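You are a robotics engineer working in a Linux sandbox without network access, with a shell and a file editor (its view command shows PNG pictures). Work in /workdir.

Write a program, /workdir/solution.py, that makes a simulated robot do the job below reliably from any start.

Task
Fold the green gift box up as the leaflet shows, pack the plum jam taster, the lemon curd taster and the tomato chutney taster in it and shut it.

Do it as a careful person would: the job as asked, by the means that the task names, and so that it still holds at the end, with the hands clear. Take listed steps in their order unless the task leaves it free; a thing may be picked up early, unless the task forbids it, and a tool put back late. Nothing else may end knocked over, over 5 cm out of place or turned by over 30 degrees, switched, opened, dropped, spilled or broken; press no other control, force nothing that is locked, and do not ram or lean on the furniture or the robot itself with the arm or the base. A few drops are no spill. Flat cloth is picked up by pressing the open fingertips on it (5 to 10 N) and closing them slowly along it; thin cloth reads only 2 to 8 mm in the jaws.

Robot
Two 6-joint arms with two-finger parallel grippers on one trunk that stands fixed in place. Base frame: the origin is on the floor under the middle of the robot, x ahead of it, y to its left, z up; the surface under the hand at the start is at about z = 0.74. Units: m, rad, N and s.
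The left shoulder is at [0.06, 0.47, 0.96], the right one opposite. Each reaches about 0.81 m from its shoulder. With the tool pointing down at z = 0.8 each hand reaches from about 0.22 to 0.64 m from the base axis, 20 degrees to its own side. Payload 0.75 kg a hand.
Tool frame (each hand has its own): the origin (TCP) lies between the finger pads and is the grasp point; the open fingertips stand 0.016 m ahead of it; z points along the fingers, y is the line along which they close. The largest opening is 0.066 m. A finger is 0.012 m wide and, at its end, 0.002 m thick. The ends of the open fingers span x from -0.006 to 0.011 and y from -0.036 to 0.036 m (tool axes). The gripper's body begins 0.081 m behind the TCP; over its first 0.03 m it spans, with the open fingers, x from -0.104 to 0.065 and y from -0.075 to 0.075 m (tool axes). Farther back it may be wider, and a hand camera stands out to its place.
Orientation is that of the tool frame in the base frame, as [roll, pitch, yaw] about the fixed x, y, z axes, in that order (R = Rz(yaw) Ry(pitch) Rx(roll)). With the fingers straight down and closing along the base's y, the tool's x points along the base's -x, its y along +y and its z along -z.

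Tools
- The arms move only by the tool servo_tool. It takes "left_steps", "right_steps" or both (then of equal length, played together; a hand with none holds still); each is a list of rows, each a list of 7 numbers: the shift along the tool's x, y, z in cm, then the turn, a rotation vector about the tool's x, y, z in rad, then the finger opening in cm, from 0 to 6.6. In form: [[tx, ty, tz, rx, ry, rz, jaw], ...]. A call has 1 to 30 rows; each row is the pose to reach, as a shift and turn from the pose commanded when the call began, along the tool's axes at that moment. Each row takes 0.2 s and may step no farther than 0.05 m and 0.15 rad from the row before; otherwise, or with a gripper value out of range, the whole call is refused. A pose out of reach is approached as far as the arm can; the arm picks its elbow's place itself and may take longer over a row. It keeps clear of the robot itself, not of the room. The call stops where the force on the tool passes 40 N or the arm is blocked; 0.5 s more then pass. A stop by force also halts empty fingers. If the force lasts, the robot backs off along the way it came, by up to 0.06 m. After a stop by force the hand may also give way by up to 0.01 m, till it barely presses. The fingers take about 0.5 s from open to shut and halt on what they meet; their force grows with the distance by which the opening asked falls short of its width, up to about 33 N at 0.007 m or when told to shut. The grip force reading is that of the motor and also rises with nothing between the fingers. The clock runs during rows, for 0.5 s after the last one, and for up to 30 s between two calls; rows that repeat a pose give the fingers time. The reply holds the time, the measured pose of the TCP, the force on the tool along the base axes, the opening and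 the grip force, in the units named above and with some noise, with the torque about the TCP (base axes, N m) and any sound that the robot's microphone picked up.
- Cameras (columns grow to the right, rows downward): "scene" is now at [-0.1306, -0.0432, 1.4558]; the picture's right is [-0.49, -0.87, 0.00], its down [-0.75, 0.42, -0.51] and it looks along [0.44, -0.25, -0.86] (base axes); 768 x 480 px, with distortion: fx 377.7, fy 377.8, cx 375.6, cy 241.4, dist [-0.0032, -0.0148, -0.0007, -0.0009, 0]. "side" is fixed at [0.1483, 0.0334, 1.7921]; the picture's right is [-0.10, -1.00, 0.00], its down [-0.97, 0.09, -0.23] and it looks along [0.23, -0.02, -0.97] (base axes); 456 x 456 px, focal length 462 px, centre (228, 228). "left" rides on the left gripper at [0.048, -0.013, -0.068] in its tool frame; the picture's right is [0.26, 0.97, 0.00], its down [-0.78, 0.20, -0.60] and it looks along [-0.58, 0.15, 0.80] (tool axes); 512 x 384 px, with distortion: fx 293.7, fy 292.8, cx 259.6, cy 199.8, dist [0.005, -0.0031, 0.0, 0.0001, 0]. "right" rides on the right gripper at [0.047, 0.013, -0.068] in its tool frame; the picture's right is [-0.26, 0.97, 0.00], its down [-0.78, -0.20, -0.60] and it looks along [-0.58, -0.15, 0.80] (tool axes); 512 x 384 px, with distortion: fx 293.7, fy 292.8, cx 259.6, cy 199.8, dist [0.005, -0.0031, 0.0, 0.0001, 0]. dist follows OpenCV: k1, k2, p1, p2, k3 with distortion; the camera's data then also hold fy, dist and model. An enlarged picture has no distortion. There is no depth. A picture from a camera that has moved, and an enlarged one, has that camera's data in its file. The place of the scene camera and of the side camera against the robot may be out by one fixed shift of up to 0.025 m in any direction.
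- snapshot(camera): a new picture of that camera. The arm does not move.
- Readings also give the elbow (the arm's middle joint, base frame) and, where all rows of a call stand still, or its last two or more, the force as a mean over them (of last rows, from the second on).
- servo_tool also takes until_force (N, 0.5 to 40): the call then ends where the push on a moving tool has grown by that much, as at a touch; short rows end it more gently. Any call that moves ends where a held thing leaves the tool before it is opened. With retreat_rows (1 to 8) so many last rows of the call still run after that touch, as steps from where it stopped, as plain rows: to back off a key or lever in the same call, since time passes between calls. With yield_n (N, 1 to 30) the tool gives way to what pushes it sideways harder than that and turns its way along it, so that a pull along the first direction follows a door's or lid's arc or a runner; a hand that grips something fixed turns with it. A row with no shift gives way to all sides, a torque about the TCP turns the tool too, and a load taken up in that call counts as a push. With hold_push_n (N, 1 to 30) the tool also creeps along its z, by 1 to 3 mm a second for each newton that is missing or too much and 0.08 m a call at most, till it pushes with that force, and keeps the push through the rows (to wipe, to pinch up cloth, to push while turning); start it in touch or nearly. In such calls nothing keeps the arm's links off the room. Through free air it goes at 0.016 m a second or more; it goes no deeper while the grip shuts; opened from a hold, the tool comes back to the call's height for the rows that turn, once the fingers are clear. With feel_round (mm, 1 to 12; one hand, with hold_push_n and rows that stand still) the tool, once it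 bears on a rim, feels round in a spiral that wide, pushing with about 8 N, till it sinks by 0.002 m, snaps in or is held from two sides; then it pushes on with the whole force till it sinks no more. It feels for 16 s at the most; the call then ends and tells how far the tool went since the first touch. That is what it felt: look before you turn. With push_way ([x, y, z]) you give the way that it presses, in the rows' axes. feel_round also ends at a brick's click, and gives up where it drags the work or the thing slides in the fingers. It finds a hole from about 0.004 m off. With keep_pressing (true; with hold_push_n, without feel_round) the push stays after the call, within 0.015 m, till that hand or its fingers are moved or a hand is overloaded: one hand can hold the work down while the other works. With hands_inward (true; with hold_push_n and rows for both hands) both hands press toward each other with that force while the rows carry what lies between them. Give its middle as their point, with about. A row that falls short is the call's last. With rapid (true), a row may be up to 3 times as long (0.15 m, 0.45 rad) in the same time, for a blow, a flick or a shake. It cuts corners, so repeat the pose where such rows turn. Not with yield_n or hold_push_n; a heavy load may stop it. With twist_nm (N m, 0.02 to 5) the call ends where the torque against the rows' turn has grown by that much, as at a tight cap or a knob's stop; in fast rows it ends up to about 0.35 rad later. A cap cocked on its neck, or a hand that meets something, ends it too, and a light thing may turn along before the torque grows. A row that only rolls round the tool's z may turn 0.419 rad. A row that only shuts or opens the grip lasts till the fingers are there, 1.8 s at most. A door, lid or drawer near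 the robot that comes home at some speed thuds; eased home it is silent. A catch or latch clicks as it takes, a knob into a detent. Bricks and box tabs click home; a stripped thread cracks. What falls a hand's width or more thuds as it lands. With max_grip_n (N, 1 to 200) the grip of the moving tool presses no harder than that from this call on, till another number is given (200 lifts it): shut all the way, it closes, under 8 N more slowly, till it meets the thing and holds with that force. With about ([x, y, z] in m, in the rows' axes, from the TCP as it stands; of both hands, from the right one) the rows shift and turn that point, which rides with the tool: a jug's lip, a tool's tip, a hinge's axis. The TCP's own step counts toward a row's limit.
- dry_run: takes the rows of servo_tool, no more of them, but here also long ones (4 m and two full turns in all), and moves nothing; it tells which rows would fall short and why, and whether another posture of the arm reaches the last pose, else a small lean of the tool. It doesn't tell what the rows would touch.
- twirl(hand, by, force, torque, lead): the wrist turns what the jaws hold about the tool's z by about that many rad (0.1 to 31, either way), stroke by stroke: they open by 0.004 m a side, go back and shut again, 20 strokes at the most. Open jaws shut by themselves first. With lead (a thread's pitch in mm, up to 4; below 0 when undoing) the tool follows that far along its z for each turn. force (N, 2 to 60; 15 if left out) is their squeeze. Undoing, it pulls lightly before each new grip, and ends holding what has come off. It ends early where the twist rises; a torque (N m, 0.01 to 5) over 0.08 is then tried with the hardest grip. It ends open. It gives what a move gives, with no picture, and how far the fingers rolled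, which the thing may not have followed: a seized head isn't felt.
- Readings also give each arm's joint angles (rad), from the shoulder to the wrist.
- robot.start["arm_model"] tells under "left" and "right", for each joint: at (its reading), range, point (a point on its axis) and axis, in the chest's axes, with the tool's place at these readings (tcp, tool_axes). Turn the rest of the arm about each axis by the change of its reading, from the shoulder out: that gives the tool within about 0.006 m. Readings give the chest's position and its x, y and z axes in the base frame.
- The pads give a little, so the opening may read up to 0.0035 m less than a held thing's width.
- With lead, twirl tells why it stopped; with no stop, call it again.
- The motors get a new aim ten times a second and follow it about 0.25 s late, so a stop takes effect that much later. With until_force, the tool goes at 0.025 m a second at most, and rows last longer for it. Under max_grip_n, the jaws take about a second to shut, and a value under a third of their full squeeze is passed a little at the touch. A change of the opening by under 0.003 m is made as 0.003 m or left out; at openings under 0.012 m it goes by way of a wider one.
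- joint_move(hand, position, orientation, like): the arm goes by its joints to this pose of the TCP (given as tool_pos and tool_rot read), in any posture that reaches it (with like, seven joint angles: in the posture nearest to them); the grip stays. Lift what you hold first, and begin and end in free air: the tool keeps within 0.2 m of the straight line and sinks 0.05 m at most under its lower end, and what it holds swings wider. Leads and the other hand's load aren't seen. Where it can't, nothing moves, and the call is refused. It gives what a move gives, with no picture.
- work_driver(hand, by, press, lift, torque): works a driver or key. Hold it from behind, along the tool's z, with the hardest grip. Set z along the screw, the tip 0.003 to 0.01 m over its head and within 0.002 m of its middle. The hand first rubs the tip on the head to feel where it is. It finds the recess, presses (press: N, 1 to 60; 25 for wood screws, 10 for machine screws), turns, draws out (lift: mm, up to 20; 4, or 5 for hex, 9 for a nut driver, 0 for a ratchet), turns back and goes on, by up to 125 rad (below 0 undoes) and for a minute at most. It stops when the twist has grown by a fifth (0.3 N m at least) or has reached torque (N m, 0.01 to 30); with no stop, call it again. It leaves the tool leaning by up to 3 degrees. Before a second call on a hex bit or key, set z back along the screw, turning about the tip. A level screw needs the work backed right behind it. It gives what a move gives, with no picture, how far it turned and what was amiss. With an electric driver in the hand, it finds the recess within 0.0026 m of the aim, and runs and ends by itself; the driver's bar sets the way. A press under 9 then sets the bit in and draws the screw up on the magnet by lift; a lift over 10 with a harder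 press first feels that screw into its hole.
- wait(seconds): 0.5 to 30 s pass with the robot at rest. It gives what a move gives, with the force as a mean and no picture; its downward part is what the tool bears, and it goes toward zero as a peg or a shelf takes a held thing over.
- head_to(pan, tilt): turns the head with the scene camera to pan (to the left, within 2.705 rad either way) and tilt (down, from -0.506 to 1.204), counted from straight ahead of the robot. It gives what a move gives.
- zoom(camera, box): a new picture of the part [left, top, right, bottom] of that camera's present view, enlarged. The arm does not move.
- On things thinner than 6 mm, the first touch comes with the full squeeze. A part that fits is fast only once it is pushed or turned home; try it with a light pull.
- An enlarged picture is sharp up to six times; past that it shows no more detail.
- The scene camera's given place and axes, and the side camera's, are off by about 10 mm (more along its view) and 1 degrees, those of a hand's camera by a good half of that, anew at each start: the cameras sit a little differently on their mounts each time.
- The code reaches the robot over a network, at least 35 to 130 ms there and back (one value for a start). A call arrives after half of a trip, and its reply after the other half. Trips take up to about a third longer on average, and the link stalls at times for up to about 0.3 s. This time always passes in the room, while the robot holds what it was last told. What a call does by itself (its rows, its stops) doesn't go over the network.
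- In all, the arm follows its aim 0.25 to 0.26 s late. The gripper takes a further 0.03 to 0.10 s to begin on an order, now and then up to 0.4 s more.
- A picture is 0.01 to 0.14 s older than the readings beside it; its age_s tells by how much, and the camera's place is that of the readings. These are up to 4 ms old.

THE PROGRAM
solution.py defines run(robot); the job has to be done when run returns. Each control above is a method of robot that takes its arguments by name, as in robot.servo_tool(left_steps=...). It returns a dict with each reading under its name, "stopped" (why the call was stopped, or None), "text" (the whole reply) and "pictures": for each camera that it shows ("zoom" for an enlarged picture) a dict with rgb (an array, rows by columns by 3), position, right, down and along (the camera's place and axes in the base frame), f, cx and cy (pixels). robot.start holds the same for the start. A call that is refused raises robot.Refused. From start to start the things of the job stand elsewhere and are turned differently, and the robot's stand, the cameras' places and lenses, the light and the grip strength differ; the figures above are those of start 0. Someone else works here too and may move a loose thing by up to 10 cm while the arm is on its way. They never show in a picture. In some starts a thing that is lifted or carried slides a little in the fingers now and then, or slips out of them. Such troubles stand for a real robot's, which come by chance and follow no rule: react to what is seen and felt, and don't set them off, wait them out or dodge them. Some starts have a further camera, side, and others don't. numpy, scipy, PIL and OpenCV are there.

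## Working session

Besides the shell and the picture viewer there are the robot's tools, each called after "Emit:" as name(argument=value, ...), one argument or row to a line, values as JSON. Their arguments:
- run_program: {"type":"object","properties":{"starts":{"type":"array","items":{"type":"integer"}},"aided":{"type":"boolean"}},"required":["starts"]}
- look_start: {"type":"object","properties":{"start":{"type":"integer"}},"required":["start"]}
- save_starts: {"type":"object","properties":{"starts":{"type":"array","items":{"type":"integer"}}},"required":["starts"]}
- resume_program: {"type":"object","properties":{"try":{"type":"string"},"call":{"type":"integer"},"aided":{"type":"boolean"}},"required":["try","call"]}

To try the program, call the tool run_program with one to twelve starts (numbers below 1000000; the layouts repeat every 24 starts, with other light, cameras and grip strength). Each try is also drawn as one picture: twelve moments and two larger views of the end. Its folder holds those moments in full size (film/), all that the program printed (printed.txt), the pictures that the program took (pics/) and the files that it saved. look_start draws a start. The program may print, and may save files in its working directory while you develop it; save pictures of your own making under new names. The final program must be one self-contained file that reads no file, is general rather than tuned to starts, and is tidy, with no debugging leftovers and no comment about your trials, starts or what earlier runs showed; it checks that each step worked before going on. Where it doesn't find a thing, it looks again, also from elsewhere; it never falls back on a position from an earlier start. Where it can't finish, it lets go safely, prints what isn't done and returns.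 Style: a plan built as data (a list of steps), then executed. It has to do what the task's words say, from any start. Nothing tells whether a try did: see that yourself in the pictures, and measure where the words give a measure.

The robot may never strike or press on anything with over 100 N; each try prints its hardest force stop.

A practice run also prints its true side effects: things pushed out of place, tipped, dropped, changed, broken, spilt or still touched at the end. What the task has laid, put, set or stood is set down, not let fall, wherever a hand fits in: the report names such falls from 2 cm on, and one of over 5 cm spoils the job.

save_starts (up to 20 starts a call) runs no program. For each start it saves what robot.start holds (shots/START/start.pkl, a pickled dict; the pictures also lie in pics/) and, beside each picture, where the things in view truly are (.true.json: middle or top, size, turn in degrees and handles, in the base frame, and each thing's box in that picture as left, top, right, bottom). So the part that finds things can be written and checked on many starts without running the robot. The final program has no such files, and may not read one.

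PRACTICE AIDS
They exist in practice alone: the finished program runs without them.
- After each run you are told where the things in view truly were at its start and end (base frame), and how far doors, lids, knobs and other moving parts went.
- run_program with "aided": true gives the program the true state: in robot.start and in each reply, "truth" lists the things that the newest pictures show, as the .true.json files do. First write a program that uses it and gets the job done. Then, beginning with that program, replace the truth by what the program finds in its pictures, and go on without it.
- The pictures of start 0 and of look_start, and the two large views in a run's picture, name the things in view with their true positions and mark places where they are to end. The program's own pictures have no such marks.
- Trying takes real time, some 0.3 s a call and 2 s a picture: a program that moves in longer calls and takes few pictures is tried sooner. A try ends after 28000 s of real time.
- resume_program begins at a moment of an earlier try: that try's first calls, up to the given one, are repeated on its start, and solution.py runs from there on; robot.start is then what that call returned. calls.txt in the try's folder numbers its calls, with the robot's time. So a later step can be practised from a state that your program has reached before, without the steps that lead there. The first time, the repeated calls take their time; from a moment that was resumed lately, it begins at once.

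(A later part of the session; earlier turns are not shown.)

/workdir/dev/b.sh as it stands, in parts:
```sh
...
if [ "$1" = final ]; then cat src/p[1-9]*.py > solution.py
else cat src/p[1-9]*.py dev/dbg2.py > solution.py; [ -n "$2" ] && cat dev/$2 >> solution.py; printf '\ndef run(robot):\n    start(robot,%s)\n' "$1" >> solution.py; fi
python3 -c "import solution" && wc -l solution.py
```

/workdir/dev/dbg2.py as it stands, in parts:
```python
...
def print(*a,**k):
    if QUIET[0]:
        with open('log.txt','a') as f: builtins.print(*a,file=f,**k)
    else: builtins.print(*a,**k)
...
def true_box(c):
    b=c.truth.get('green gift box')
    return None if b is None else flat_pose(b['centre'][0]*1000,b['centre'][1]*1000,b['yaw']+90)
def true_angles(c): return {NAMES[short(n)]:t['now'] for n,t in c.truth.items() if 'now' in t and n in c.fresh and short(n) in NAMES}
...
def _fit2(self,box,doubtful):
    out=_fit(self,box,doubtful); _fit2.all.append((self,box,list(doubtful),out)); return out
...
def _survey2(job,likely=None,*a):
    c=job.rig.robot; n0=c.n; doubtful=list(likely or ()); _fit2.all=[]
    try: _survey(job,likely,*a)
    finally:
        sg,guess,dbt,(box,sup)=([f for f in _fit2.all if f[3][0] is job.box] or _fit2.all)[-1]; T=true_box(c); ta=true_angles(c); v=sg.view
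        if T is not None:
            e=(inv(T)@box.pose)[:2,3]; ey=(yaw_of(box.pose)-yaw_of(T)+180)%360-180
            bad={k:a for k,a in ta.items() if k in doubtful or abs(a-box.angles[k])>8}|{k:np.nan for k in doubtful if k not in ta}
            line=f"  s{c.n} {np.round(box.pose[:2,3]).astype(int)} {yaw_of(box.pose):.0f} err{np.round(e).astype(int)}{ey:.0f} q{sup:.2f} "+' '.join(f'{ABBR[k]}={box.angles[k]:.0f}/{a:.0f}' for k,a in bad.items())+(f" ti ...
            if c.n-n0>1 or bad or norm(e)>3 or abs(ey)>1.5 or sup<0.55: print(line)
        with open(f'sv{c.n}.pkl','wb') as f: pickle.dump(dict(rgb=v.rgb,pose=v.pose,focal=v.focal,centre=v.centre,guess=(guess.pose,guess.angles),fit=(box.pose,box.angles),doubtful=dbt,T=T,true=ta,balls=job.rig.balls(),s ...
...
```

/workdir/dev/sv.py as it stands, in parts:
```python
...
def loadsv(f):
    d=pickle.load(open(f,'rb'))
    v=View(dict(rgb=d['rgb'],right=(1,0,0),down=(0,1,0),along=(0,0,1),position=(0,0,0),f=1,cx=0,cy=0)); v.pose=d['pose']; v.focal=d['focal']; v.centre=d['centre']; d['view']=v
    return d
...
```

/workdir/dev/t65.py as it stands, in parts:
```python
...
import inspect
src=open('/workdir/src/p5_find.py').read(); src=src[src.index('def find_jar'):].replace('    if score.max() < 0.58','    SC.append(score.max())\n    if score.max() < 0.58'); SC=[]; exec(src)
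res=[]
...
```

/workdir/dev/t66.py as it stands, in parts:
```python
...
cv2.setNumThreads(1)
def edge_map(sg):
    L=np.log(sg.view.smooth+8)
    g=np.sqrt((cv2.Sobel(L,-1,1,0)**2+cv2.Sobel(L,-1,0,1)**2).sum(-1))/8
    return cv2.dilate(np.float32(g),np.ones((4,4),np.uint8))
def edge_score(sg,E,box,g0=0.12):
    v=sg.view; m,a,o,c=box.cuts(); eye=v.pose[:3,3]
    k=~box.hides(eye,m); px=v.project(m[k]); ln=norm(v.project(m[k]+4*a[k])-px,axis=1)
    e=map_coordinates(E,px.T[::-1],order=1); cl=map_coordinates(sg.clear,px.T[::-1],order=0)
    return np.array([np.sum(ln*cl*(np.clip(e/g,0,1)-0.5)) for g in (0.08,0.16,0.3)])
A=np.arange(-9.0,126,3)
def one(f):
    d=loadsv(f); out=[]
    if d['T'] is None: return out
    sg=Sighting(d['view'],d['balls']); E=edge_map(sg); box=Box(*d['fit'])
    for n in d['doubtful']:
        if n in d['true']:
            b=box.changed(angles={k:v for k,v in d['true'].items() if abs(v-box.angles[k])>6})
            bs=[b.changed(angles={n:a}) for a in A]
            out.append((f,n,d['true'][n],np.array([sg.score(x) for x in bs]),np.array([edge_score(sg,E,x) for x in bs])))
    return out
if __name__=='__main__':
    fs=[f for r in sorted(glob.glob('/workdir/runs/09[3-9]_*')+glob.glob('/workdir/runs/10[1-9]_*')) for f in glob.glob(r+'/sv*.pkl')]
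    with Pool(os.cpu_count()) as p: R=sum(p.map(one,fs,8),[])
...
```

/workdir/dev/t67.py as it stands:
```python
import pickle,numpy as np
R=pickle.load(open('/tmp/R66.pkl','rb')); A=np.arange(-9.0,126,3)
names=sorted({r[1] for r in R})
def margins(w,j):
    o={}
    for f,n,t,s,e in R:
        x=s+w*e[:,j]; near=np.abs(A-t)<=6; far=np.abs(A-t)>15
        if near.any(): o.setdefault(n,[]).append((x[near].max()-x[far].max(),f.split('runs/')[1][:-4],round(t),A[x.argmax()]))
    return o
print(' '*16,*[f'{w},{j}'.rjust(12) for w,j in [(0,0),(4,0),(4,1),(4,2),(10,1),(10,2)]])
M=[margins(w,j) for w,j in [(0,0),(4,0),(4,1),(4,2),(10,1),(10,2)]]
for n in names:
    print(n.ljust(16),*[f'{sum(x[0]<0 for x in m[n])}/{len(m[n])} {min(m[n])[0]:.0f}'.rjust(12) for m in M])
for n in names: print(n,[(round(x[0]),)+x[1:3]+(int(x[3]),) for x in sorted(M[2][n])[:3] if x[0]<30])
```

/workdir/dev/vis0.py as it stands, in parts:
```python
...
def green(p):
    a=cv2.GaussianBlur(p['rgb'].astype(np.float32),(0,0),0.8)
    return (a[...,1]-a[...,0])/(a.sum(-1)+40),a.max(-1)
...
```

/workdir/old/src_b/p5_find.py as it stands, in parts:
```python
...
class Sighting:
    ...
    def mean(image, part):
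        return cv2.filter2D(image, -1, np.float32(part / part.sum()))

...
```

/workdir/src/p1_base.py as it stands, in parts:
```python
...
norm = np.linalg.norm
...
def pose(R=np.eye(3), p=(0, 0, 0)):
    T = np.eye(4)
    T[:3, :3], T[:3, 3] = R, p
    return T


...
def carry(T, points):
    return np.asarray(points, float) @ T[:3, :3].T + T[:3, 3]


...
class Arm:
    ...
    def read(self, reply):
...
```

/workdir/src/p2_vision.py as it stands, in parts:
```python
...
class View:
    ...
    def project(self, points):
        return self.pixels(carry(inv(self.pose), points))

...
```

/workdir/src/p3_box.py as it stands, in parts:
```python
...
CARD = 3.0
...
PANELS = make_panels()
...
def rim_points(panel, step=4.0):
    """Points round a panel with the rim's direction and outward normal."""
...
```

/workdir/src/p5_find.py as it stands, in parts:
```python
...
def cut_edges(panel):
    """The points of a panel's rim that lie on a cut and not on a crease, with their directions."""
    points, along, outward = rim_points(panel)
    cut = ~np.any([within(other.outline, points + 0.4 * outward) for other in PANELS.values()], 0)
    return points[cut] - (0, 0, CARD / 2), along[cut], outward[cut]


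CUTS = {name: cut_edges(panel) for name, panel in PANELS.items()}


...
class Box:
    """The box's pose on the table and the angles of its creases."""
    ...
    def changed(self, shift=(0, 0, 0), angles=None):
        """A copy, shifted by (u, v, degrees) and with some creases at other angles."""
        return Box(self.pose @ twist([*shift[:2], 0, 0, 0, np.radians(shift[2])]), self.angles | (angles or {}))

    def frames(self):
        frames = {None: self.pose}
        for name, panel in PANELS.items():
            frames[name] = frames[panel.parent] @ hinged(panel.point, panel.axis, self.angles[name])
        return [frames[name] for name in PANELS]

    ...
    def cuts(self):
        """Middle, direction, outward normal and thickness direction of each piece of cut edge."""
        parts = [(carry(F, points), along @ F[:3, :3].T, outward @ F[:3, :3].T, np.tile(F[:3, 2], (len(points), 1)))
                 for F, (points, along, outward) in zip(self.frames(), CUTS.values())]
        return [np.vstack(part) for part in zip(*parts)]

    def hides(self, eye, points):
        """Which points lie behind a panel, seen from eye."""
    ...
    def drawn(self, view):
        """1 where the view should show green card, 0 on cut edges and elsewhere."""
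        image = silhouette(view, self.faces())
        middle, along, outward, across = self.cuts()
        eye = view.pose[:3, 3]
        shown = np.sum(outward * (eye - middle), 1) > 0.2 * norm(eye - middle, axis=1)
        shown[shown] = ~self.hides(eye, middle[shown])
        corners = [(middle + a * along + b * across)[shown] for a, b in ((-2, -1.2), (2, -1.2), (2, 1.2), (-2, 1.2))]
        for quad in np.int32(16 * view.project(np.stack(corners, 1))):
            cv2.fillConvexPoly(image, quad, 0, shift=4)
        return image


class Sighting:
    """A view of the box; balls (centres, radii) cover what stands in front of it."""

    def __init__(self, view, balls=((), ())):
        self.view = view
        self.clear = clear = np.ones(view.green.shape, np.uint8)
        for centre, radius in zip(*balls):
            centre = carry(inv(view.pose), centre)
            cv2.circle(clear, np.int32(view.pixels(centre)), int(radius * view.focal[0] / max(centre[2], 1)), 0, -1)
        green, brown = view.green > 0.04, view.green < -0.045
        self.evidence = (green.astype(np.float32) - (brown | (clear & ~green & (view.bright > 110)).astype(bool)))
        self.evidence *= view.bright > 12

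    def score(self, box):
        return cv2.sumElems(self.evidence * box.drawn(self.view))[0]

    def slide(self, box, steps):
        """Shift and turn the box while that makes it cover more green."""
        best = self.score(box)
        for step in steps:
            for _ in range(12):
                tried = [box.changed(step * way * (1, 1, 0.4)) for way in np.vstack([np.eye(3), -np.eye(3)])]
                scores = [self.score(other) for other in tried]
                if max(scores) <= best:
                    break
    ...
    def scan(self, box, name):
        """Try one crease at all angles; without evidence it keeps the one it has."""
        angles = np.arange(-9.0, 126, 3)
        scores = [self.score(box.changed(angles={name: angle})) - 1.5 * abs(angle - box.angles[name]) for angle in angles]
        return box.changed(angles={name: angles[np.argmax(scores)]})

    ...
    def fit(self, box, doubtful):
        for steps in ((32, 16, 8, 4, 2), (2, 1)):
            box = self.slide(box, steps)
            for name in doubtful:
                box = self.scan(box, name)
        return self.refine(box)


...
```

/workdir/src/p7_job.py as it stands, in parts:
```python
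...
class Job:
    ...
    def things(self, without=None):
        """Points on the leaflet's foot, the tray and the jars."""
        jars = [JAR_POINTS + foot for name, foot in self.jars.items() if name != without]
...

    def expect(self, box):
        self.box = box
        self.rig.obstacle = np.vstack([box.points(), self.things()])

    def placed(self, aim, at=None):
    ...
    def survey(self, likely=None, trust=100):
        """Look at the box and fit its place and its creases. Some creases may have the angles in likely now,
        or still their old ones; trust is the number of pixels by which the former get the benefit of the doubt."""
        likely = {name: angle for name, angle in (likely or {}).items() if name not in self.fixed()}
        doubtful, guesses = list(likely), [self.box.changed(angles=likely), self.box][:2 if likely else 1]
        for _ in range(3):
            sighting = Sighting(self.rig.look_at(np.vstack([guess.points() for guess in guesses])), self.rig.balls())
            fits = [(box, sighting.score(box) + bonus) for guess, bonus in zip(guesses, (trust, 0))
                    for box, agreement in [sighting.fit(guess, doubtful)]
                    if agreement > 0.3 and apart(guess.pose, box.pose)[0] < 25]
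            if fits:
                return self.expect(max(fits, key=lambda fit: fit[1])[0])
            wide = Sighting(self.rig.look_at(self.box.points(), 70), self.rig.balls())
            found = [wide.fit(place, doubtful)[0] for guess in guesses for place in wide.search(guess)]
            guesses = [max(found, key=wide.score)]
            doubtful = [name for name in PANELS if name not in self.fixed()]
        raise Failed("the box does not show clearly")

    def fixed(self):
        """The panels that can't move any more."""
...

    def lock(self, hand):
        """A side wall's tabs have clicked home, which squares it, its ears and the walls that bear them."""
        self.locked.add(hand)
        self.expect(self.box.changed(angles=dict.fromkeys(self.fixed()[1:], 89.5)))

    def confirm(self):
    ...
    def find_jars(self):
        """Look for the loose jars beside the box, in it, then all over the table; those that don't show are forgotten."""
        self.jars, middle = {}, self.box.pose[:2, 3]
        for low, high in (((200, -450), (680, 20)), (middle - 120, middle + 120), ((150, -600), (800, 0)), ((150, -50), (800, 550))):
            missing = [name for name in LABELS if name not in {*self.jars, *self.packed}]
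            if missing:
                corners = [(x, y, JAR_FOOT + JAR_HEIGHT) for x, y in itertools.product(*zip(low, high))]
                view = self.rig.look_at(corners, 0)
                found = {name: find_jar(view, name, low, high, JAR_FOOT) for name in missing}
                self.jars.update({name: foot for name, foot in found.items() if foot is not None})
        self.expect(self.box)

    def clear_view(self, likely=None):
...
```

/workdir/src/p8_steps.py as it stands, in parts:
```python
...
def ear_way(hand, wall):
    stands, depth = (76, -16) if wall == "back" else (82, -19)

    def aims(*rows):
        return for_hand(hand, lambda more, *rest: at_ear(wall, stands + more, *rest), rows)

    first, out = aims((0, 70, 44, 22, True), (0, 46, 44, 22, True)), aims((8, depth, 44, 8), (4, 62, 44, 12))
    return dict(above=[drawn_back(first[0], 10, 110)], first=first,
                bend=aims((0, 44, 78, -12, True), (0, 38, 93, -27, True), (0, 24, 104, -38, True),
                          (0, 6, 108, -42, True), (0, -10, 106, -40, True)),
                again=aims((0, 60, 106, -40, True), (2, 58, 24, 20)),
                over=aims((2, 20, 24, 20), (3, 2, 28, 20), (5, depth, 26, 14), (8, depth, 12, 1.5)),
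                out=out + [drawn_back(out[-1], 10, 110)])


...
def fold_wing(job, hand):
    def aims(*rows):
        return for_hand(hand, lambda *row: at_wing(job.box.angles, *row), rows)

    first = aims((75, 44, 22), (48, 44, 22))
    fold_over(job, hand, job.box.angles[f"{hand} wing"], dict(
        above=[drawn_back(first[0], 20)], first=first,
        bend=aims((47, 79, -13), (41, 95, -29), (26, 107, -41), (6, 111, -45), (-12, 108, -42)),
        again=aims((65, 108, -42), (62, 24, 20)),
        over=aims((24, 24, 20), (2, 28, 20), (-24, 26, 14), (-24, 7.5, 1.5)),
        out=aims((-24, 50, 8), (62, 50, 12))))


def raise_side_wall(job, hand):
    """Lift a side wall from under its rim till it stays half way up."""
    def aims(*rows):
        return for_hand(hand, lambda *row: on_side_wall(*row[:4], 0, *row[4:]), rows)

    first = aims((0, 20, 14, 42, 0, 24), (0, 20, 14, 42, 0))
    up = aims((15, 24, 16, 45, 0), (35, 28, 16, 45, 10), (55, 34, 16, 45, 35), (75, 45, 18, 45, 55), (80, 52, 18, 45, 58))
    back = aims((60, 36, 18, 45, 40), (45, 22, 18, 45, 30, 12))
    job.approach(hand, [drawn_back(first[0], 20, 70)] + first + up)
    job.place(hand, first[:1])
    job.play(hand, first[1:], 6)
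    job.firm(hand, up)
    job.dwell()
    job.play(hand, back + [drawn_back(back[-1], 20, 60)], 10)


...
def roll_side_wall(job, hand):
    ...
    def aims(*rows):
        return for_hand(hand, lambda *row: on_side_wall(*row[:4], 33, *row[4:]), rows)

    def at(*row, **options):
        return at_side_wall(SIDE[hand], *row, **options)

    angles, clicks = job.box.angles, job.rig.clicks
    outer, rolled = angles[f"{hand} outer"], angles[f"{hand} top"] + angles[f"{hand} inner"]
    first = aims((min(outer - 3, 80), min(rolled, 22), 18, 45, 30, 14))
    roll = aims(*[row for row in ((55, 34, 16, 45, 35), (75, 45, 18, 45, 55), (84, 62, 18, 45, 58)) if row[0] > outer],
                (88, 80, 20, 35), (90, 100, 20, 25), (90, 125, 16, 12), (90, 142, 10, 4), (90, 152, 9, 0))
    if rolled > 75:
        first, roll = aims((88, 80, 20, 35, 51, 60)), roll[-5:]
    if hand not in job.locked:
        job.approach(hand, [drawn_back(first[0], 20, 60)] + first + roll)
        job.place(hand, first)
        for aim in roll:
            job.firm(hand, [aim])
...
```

View /tmp/m.png

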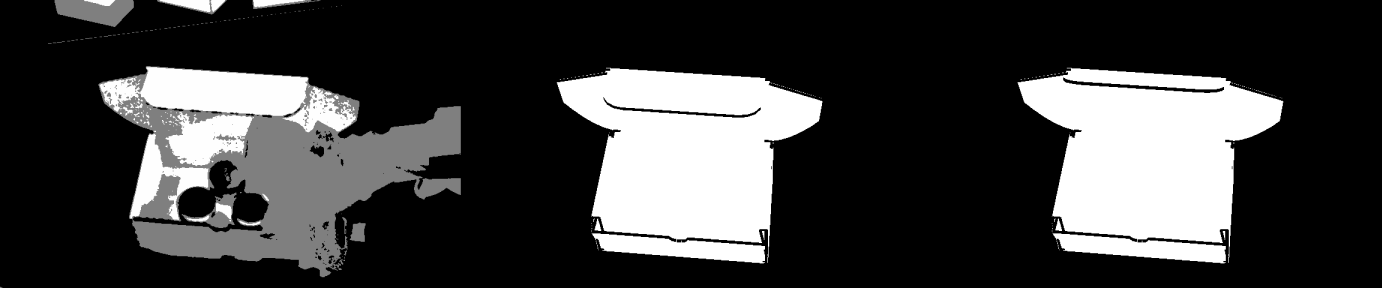

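```bash
cd /workdir && python3 - <<'E'
s=open('dev/t66.py').read()
s=s.replace('''    v=sg.view; m,a,o,c=box.cuts(); eye=v.pose[:3,3]
''','''    v=sg.view; m,a,o,c=box.cuts(); eye=v.pose[:3,3]
    for F,(n,p) in zip(box.frames(),PANELS.items()):
        if abs(box.angles[n])>35:
            pts=HINGE[n]; m=np.vstack([m,carry(F,pts)]); a=np.vstack([a,np.tile(F[:3,:3]@p.axis,(len(pts),1))])
''')
s=s.replace("def edge_map","HINGE={n:(lambda q: q[norm(np.cross(q-p.point,p.axis),axis=1)<0.1])(rim_points(p)[0]-(0,0,CARD/2)) for n,p in PANELS.items()}\ndef edge_map")
s=s.replace("glob.glob('/workdir/runs/09[3-9]_*')","glob.glob('/workdir/runs/09[89]_*')").replace("abs(v-box.angles[k])>6}","abs(v-box.angles[k])>15}")
open('dev/t66.py','w').write(s)
E
python3 dev/t66.py; python3 dev/t67.py
```

```text
784 304
                          0,0          4,0          4,1          4,2         10,1         10,2
back                0/32 3458    0/32 4651    0/32 5157    0/32 5148    0/32 7631    0/32 8180
flap                 2/8 -134     1/8 -724     1/8 -790     1/8 -818    1/8 -1976    1/8 -2045
front               9/51 -187    8/51 -164    6/51 -256     1/51 -39    7/51 -361     1/51 -92
left back ear        0/35 168     0/35 208     0/35 219     0/35 249     0/35 312     0/35 385
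left front ear      2/22 -108      0/22 50      0/22 91     0/22 115     0/22 367     0/22 426
left inner         21/30 -483   13/30 -220   13/30 -402   16/30 -516    9/30 -706   15/30 -766
left outer          0/31 1471    0/31 1402    0/31 1821    0/31 1917    0/31 2366    0/31 2536
left top            6/19 -240    3/19 -374    2/19 -462    2/19 -470    2/19 -833    2/19 -810
left wing            1/3 -567     1/3 -673     1/3 -596     1/3 -419     1/3 -881     1/3 -385
lid                  5/7 -100      0/7 550      0/7 649      0/7 566     0/7 1725     0/7 1614
right back ear        0/14 89     0/14 121     0/14 194     0/14 268     0/14 190     0/14 373
right front ear       0/14 76      0/14 81      0/14 88     0/14 155     0/14 169     0/14 264
right outer        1/31 -1696   1/31 -1668   1/31 -1735   1/31 -1779   1/31 -1795   1/31 -1904
right top             1/6 -83      1/6 -75      1/6 -90     1/6 -143     1/6 -100     1/6 -216
right wing              0/1 0     1/1 -229     1/1 -229     1/1 -200     1/1 -572     1/1 -500
back []
flap [(-790, '099_start7/sv1116', 88, 111)]
front [(-256, '101_start13/sv392', 88, 57), (-157, '098_start4/sv266', 87, 60), (-93, '101_start13/sv388', 88, 57)]
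left back ear []
left front ear []
left inner [(-402, '099_start10/sv708', 87, 72), (-327, '099_start8/sv674', 94, 21), (-238, '099_start16/sv735', 98, 69)]
left outer []
left top [(-462, '099_start7/sv768', 93, 57), (-444, '099_start7/sv737', 93, 57)]
left wing [(-596, '099_start7/sv1116', 97, 60)]
lid []
right back ear []
right front ear []
right outer [(-1735, '101_start12/sv603', 8, 27)]
right top [(-90, '099_start8/sv552', 93, 123)]
right wing [(-229, '099_start7/sv1116', 100, 87)]
```

```bash
cd /workdir && python3 - <<'E'
s=open('dev/t66.py').read()
s=s.replace("return cv2.dilate(np.float32(g),np.ones((4,4),np.uint8))","return cv2.dilate(np.float32(g),np.ones((2,2),np.uint8))")
i=s.index("    k=~box.hides"); j=s.index("A=np.arange")
s=s[:i]+'''    k=~box.hides(eye,m); seg=np.int32(16*v.project(np.stack([m[k]-2*a[k],m[k]+2*a[k]],1)))
    im=np.zeros(E.shape,np.uint8); cv2.polylines(im,seg,False,1,4,shift=4); e=E[(im*sg.clear)>0]
    return np.array([np.sum(np.clip(e/g,0,1)-b)/4 for g,b in ((0.16,0.4),(0.3,0.4),(0.3,0.25))])
'''+s[j:]
open('dev/t66.py','w').write(s)
E
python3 dev/t66.py; python3 dev/t67.py | grep -v '\[\]'
```

```text
784 304
                          0,0          4,0          4,1          4,2         10,1         10,2
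back                0/32 3458    0/32 5116    0/32 4864    0/32 4839    0/32 7830    0/32 7768
flap                 2/8 -134     1/8 -712     1/8 -515     1/8 -772    1/8 -1287    1/8 -1930
front               9/51 -187     0/51 448     0/51 464     0/51 635     0/51 858    0/51 1101
left back ear        0/35 168     0/35 265     0/35 270     0/35 269     0/35 438     0/35 435
left front ear      2/22 -108      0/22 66      0/22 55      0/22 81     0/22 223     0/22 274
left inner         21/30 -483   16/30 -412   18/30 -549   17/30 -486   18/30 -803   17/30 -702
left outer          0/31 1471    0/31 1838    0/31 1870    0/31 1805    0/31 2445    0/31 2281
left top            6/19 -240    4/19 -421    4/19 -467    4/19 -439    4/19 -853    4/19 -781
left wing            1/3 -567     1/3 -526     1/3 -445     1/3 -531     1/3 -303     1/3 -601
lid                  5/7 -100      0/7 500      0/7 353      0/7 556      0/7 985     0/7 1493
right back ear        0/14 89     0/14 349     0/14 350     0/14 383     0/14 741     0/14 823
right front ear       0/14 76     0/14 117     0/14 137     0/14 150     0/14 281     0/14 327
right outer        1/31 -1696   1/31 -1678   1/31 -1727   1/31 -1702   1/31 -1775   1/31 -1711
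right top             1/6 -83     1/6 -110     1/6 -141     1/6 -106     1/6 -229     1/6 -138
right wing              0/1 0      1/1 -82      1/1 -76      1/1 -97     1/1 -191     1/1 -242
flap [(-515, '099_start7/sv1116', 88, 111)]
left inner [(-549, '099_start7/sv737', 86, 12), (-540, '099_start7/sv768', 86, 9), (-536, '099_start8/sv674', 94, 18)]
left top [(-467, '099_start7/sv737', 93, 27), (-441, '099_start7/sv768', 93, 60), (-217, '099_start7/sv793', 93, 60)]
left wing [(-445, '099_start7/sv1116', 97, 63)]
right outer [(-1727, '101_start12/sv603', 8, 27)]
right top [(-141, '099_start8/sv552', 93, 123)]
right wing [(-76, '099_start7/sv1116', 100, 87)]
```

```bash
cd /workdir && python3 - <<'E'
s=open('src/p5_find.py').read()
s=s.replace('''CUTS = {name: cut_edges(panel) for name, panel in PANELS.items()}
''','''def crease_points(panel):
    points = rim_points(panel)[0] - (0, 0, CARD / 2)
    return points[norm(np.cross(points - panel.point, panel.axis), axis=1) < 0.1]


CUTS = {name: cut_edges(panel) for name, panel in PANELS.items()}
CREASES = {name: crease_points(panel) for name, panel in PANELS.items()}
''')
s=s.replace('''            cv2.fillConvexPoly(image, quad, 0, shift=4)
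        return image
''','''            cv2.fillConvexPoly(image, quad, 0, shift=4)
        return image

    def lines(self, view):
        """1 where the view should show a cut edge or a sharp fold."""
        middle, along, _, _ = self.cuts()
        ends = [np.stack([middle - 2 * along, middle + 2 * along], 1)]
        ends += [carry(F, CREASES[name][:, None] + np.outer((-2, 2), PANELS[name].axis))
                 for F, name in zip(self.frames(), PANELS) if self.angles[name] > 35]
        ends = np.vstack(ends)
        shown = ends[~self.hides(view.pose[:3, 3], ends.mean(1))]
        return cv2.polylines(np.zeros(view.green.shape, np.uint8), np.int32(16 * view.project(shown)), False, 1, 4, shift=4)
''')
s=s.replace('''        self.evidence *= view.bright > 12

    def score(self, box):
        return cv2.sumElems(self.evidence * box.drawn(self.view))[0]
''','''        self.evidence *= view.bright > 12
        shades = np.log(view.smooth + 8)
        slope = np.sqrt(np.sum(cv2.Sobel(shades, -1, 1, 0) ** 2 + cv2.Sobel(shades, -1, 0, 1) ** 2, -1))
        self.sharpness = (np.clip(cv2.dilate(slope, np.ones((2, 2), np.uint8)) / 2.4, 0, 1) - 0.25) * clear

    def score(self, box):
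        """How many more green pixels than others the box covers."""
        return cv2.sumElems(self.evidence * box.drawn(self.view))[0]

    def likeness(self, box):
        """The score, with credit for edges and folds that show where they should."""
        return self.score(box) + cv2.sumElems(self.sharpness * box.lines(self.view))[0]
''')
s=s.replace("scores = [self.score(box.changed(angles={name: angle}))","scores = [self.likeness(box.changed(angles={name: angle}))")
open('src/p5_find.py','w').write(s)

s=open('src/p7_job.py').read()
s=s.replace("fits = [(box, sighting.score(box) + bonus)","fits = [(box, sighting.likeness(box) + bonus)")
s=s.replace('''    def expect(self, box):
        self.box = box
        self.rig.obstacle = np.vstack([box.points(), self.things()])
''','''    def expect(self, box):
        self.box = box.changed(angles=dict.fromkeys(self.fixed()[1:], 89.5))
        self.rig.obstacle = np.vstack([self.box.points(), self.things()])
''')
s=s.replace('''        self.expect(self.box.changed(angles=dict.fromkeys(self.fixed()[1:], 89.5)))
''','''        self.expect(self.box)
''')
open('src/p7_job.py','w').write(s)

s=open('src/p8_steps.py').read()
s=s.replace('''                bend=aims((0, 44, 78, -12, True), (0, 38, 93, -27, True), (0, 24, 104, -38, True),
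                          (0, 6, 108, -42, True), (0, -10, 106, -40, True)),
                again=aims((0, 60, 106, -40, True), (2, 58, 24, 20)),''','''                bend=aims((0, 39, 77, -11, True), (0, 32, 89, -23, True), (0, 20, 100, -34, True),
                          (0, 5, 105, -39, True), (0, -10, 104, -38, True)),
                again=aims((0, 60, 104, -38, True), (2, 58, 24, 20)),''')
s=s.replace("aims((0, 70, 44, 22, True), (0, 46, 44, 22, True))","aims((0, 70, 44, 22, True), (0, 42, 44, 22, True))")
s=s.replace("first = aims((75, 44, 22), (48, 44, 22))","first = aims((75, 44, 22), (46, 44, 22))")
s=s.replace("bend=aims((47, 79, -13), (41, 95, -29), (26, 107, -41), (6, 111, -45), (-12, 108, -42))","bend=aims((44, 79, -13), (38, 94, -28), (24, 106, -40), (6, 110, -44), (-12, 108, -42))")
s=s.replace('''    up = aims((15, 24, 16, 45, 0), (35, 28, 16, 45, 10), (55, 34, 16, 45, 35), (75, 45, 18, 45, 55), (80, 52, 18, 45, 58))
    back = aims((60, 36, 18, 45, 40), (45, 22, 18, 45, 30, 12))
''','''    up = aims((15, 24, 24, 45, 0), (35, 28, 35, 45, 10), (55, 34, 35, 45, 35), (75, 45, 29, 45, 55), (82, 52, 27, 45, 58))
    back = aims((60, 36, 24, 45, 40), (45, 22, 18, 45, 30, 12))
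''')
s=s.replace('''min(rolled, 22), 18, 45, 30, 14))
    roll = aims(*[row for row in ((55, 34, 16, 45, 35), (75, 45, 18, 45, 55), (84, 62, 18, 45, 58)) if row[0] > outer],''','''min(rolled, 22), 26, 45, 30, 14))
    roll = aims(*[row for row in ((55, 34, 27, 45, 35), (75, 45, 24, 45, 55), (84, 62, 21, 45, 58)) if row[0] > outer],''')
open('src/p8_steps.py','w').write(s)
s=open('dev/dbg2.py').read()
s=s.replace("[f for f in _fit2.all if f[3][0] is job.box]","[f for f in _fit2.all if np.allclose(f[3][0].pose,job.box.pose)]").replace("T=true_box(c); ta=true_angles(c); v=sg.view","T=true_box(c); ta=true_angles(c); v=sg.view; box=job.box")
open('dev/dbg2.py','w').write(s)
E
cat > /tmp/a.py <<'E'
exec(open('/workdir/dev/sv.py').read().split("\nif __name__")[0])
import time
for f in ('101_start13/sv292','101_start1/sv878','101_start10/sv927'):
    d=loadsv(f'/workdir/runs/{f}.pkl'); t=time.time(); sg=Sighting(d['view'],d['balls']); b,q=sg.fit(Box(*d['guess']),d['doubtful'])
    print(f,{k:(round(b.angles[k]),d['true'].get(k)) for k in d['doubtful']},round(q,2),round(time.time()-t,1))
E
python3 /tmp/a.py; dev/b.sh 'attempts=3'; python3 dev/t58.py 5 12 2>&1 | tail -8 | cut -c1-200
```

```text
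101_start13/sv292 {'front': (86, 86.5)} 0.55 0.7
101_start1/sv878 {'flap': (76, 79.1)} 0.57 0.8
101_start10/sv927 {'lid': (96, 90.9)} 0.71 0.8
2262 solution.py
5 [ltlfe lim -0] [rtfw other -2] [ftrfei lim -0] [rtlswi other -7]
12 [ltlfe lim -1] [rtfw other -2] [ftrfei lim -1] [rtlswi other -7] [pttc mount -1]
```

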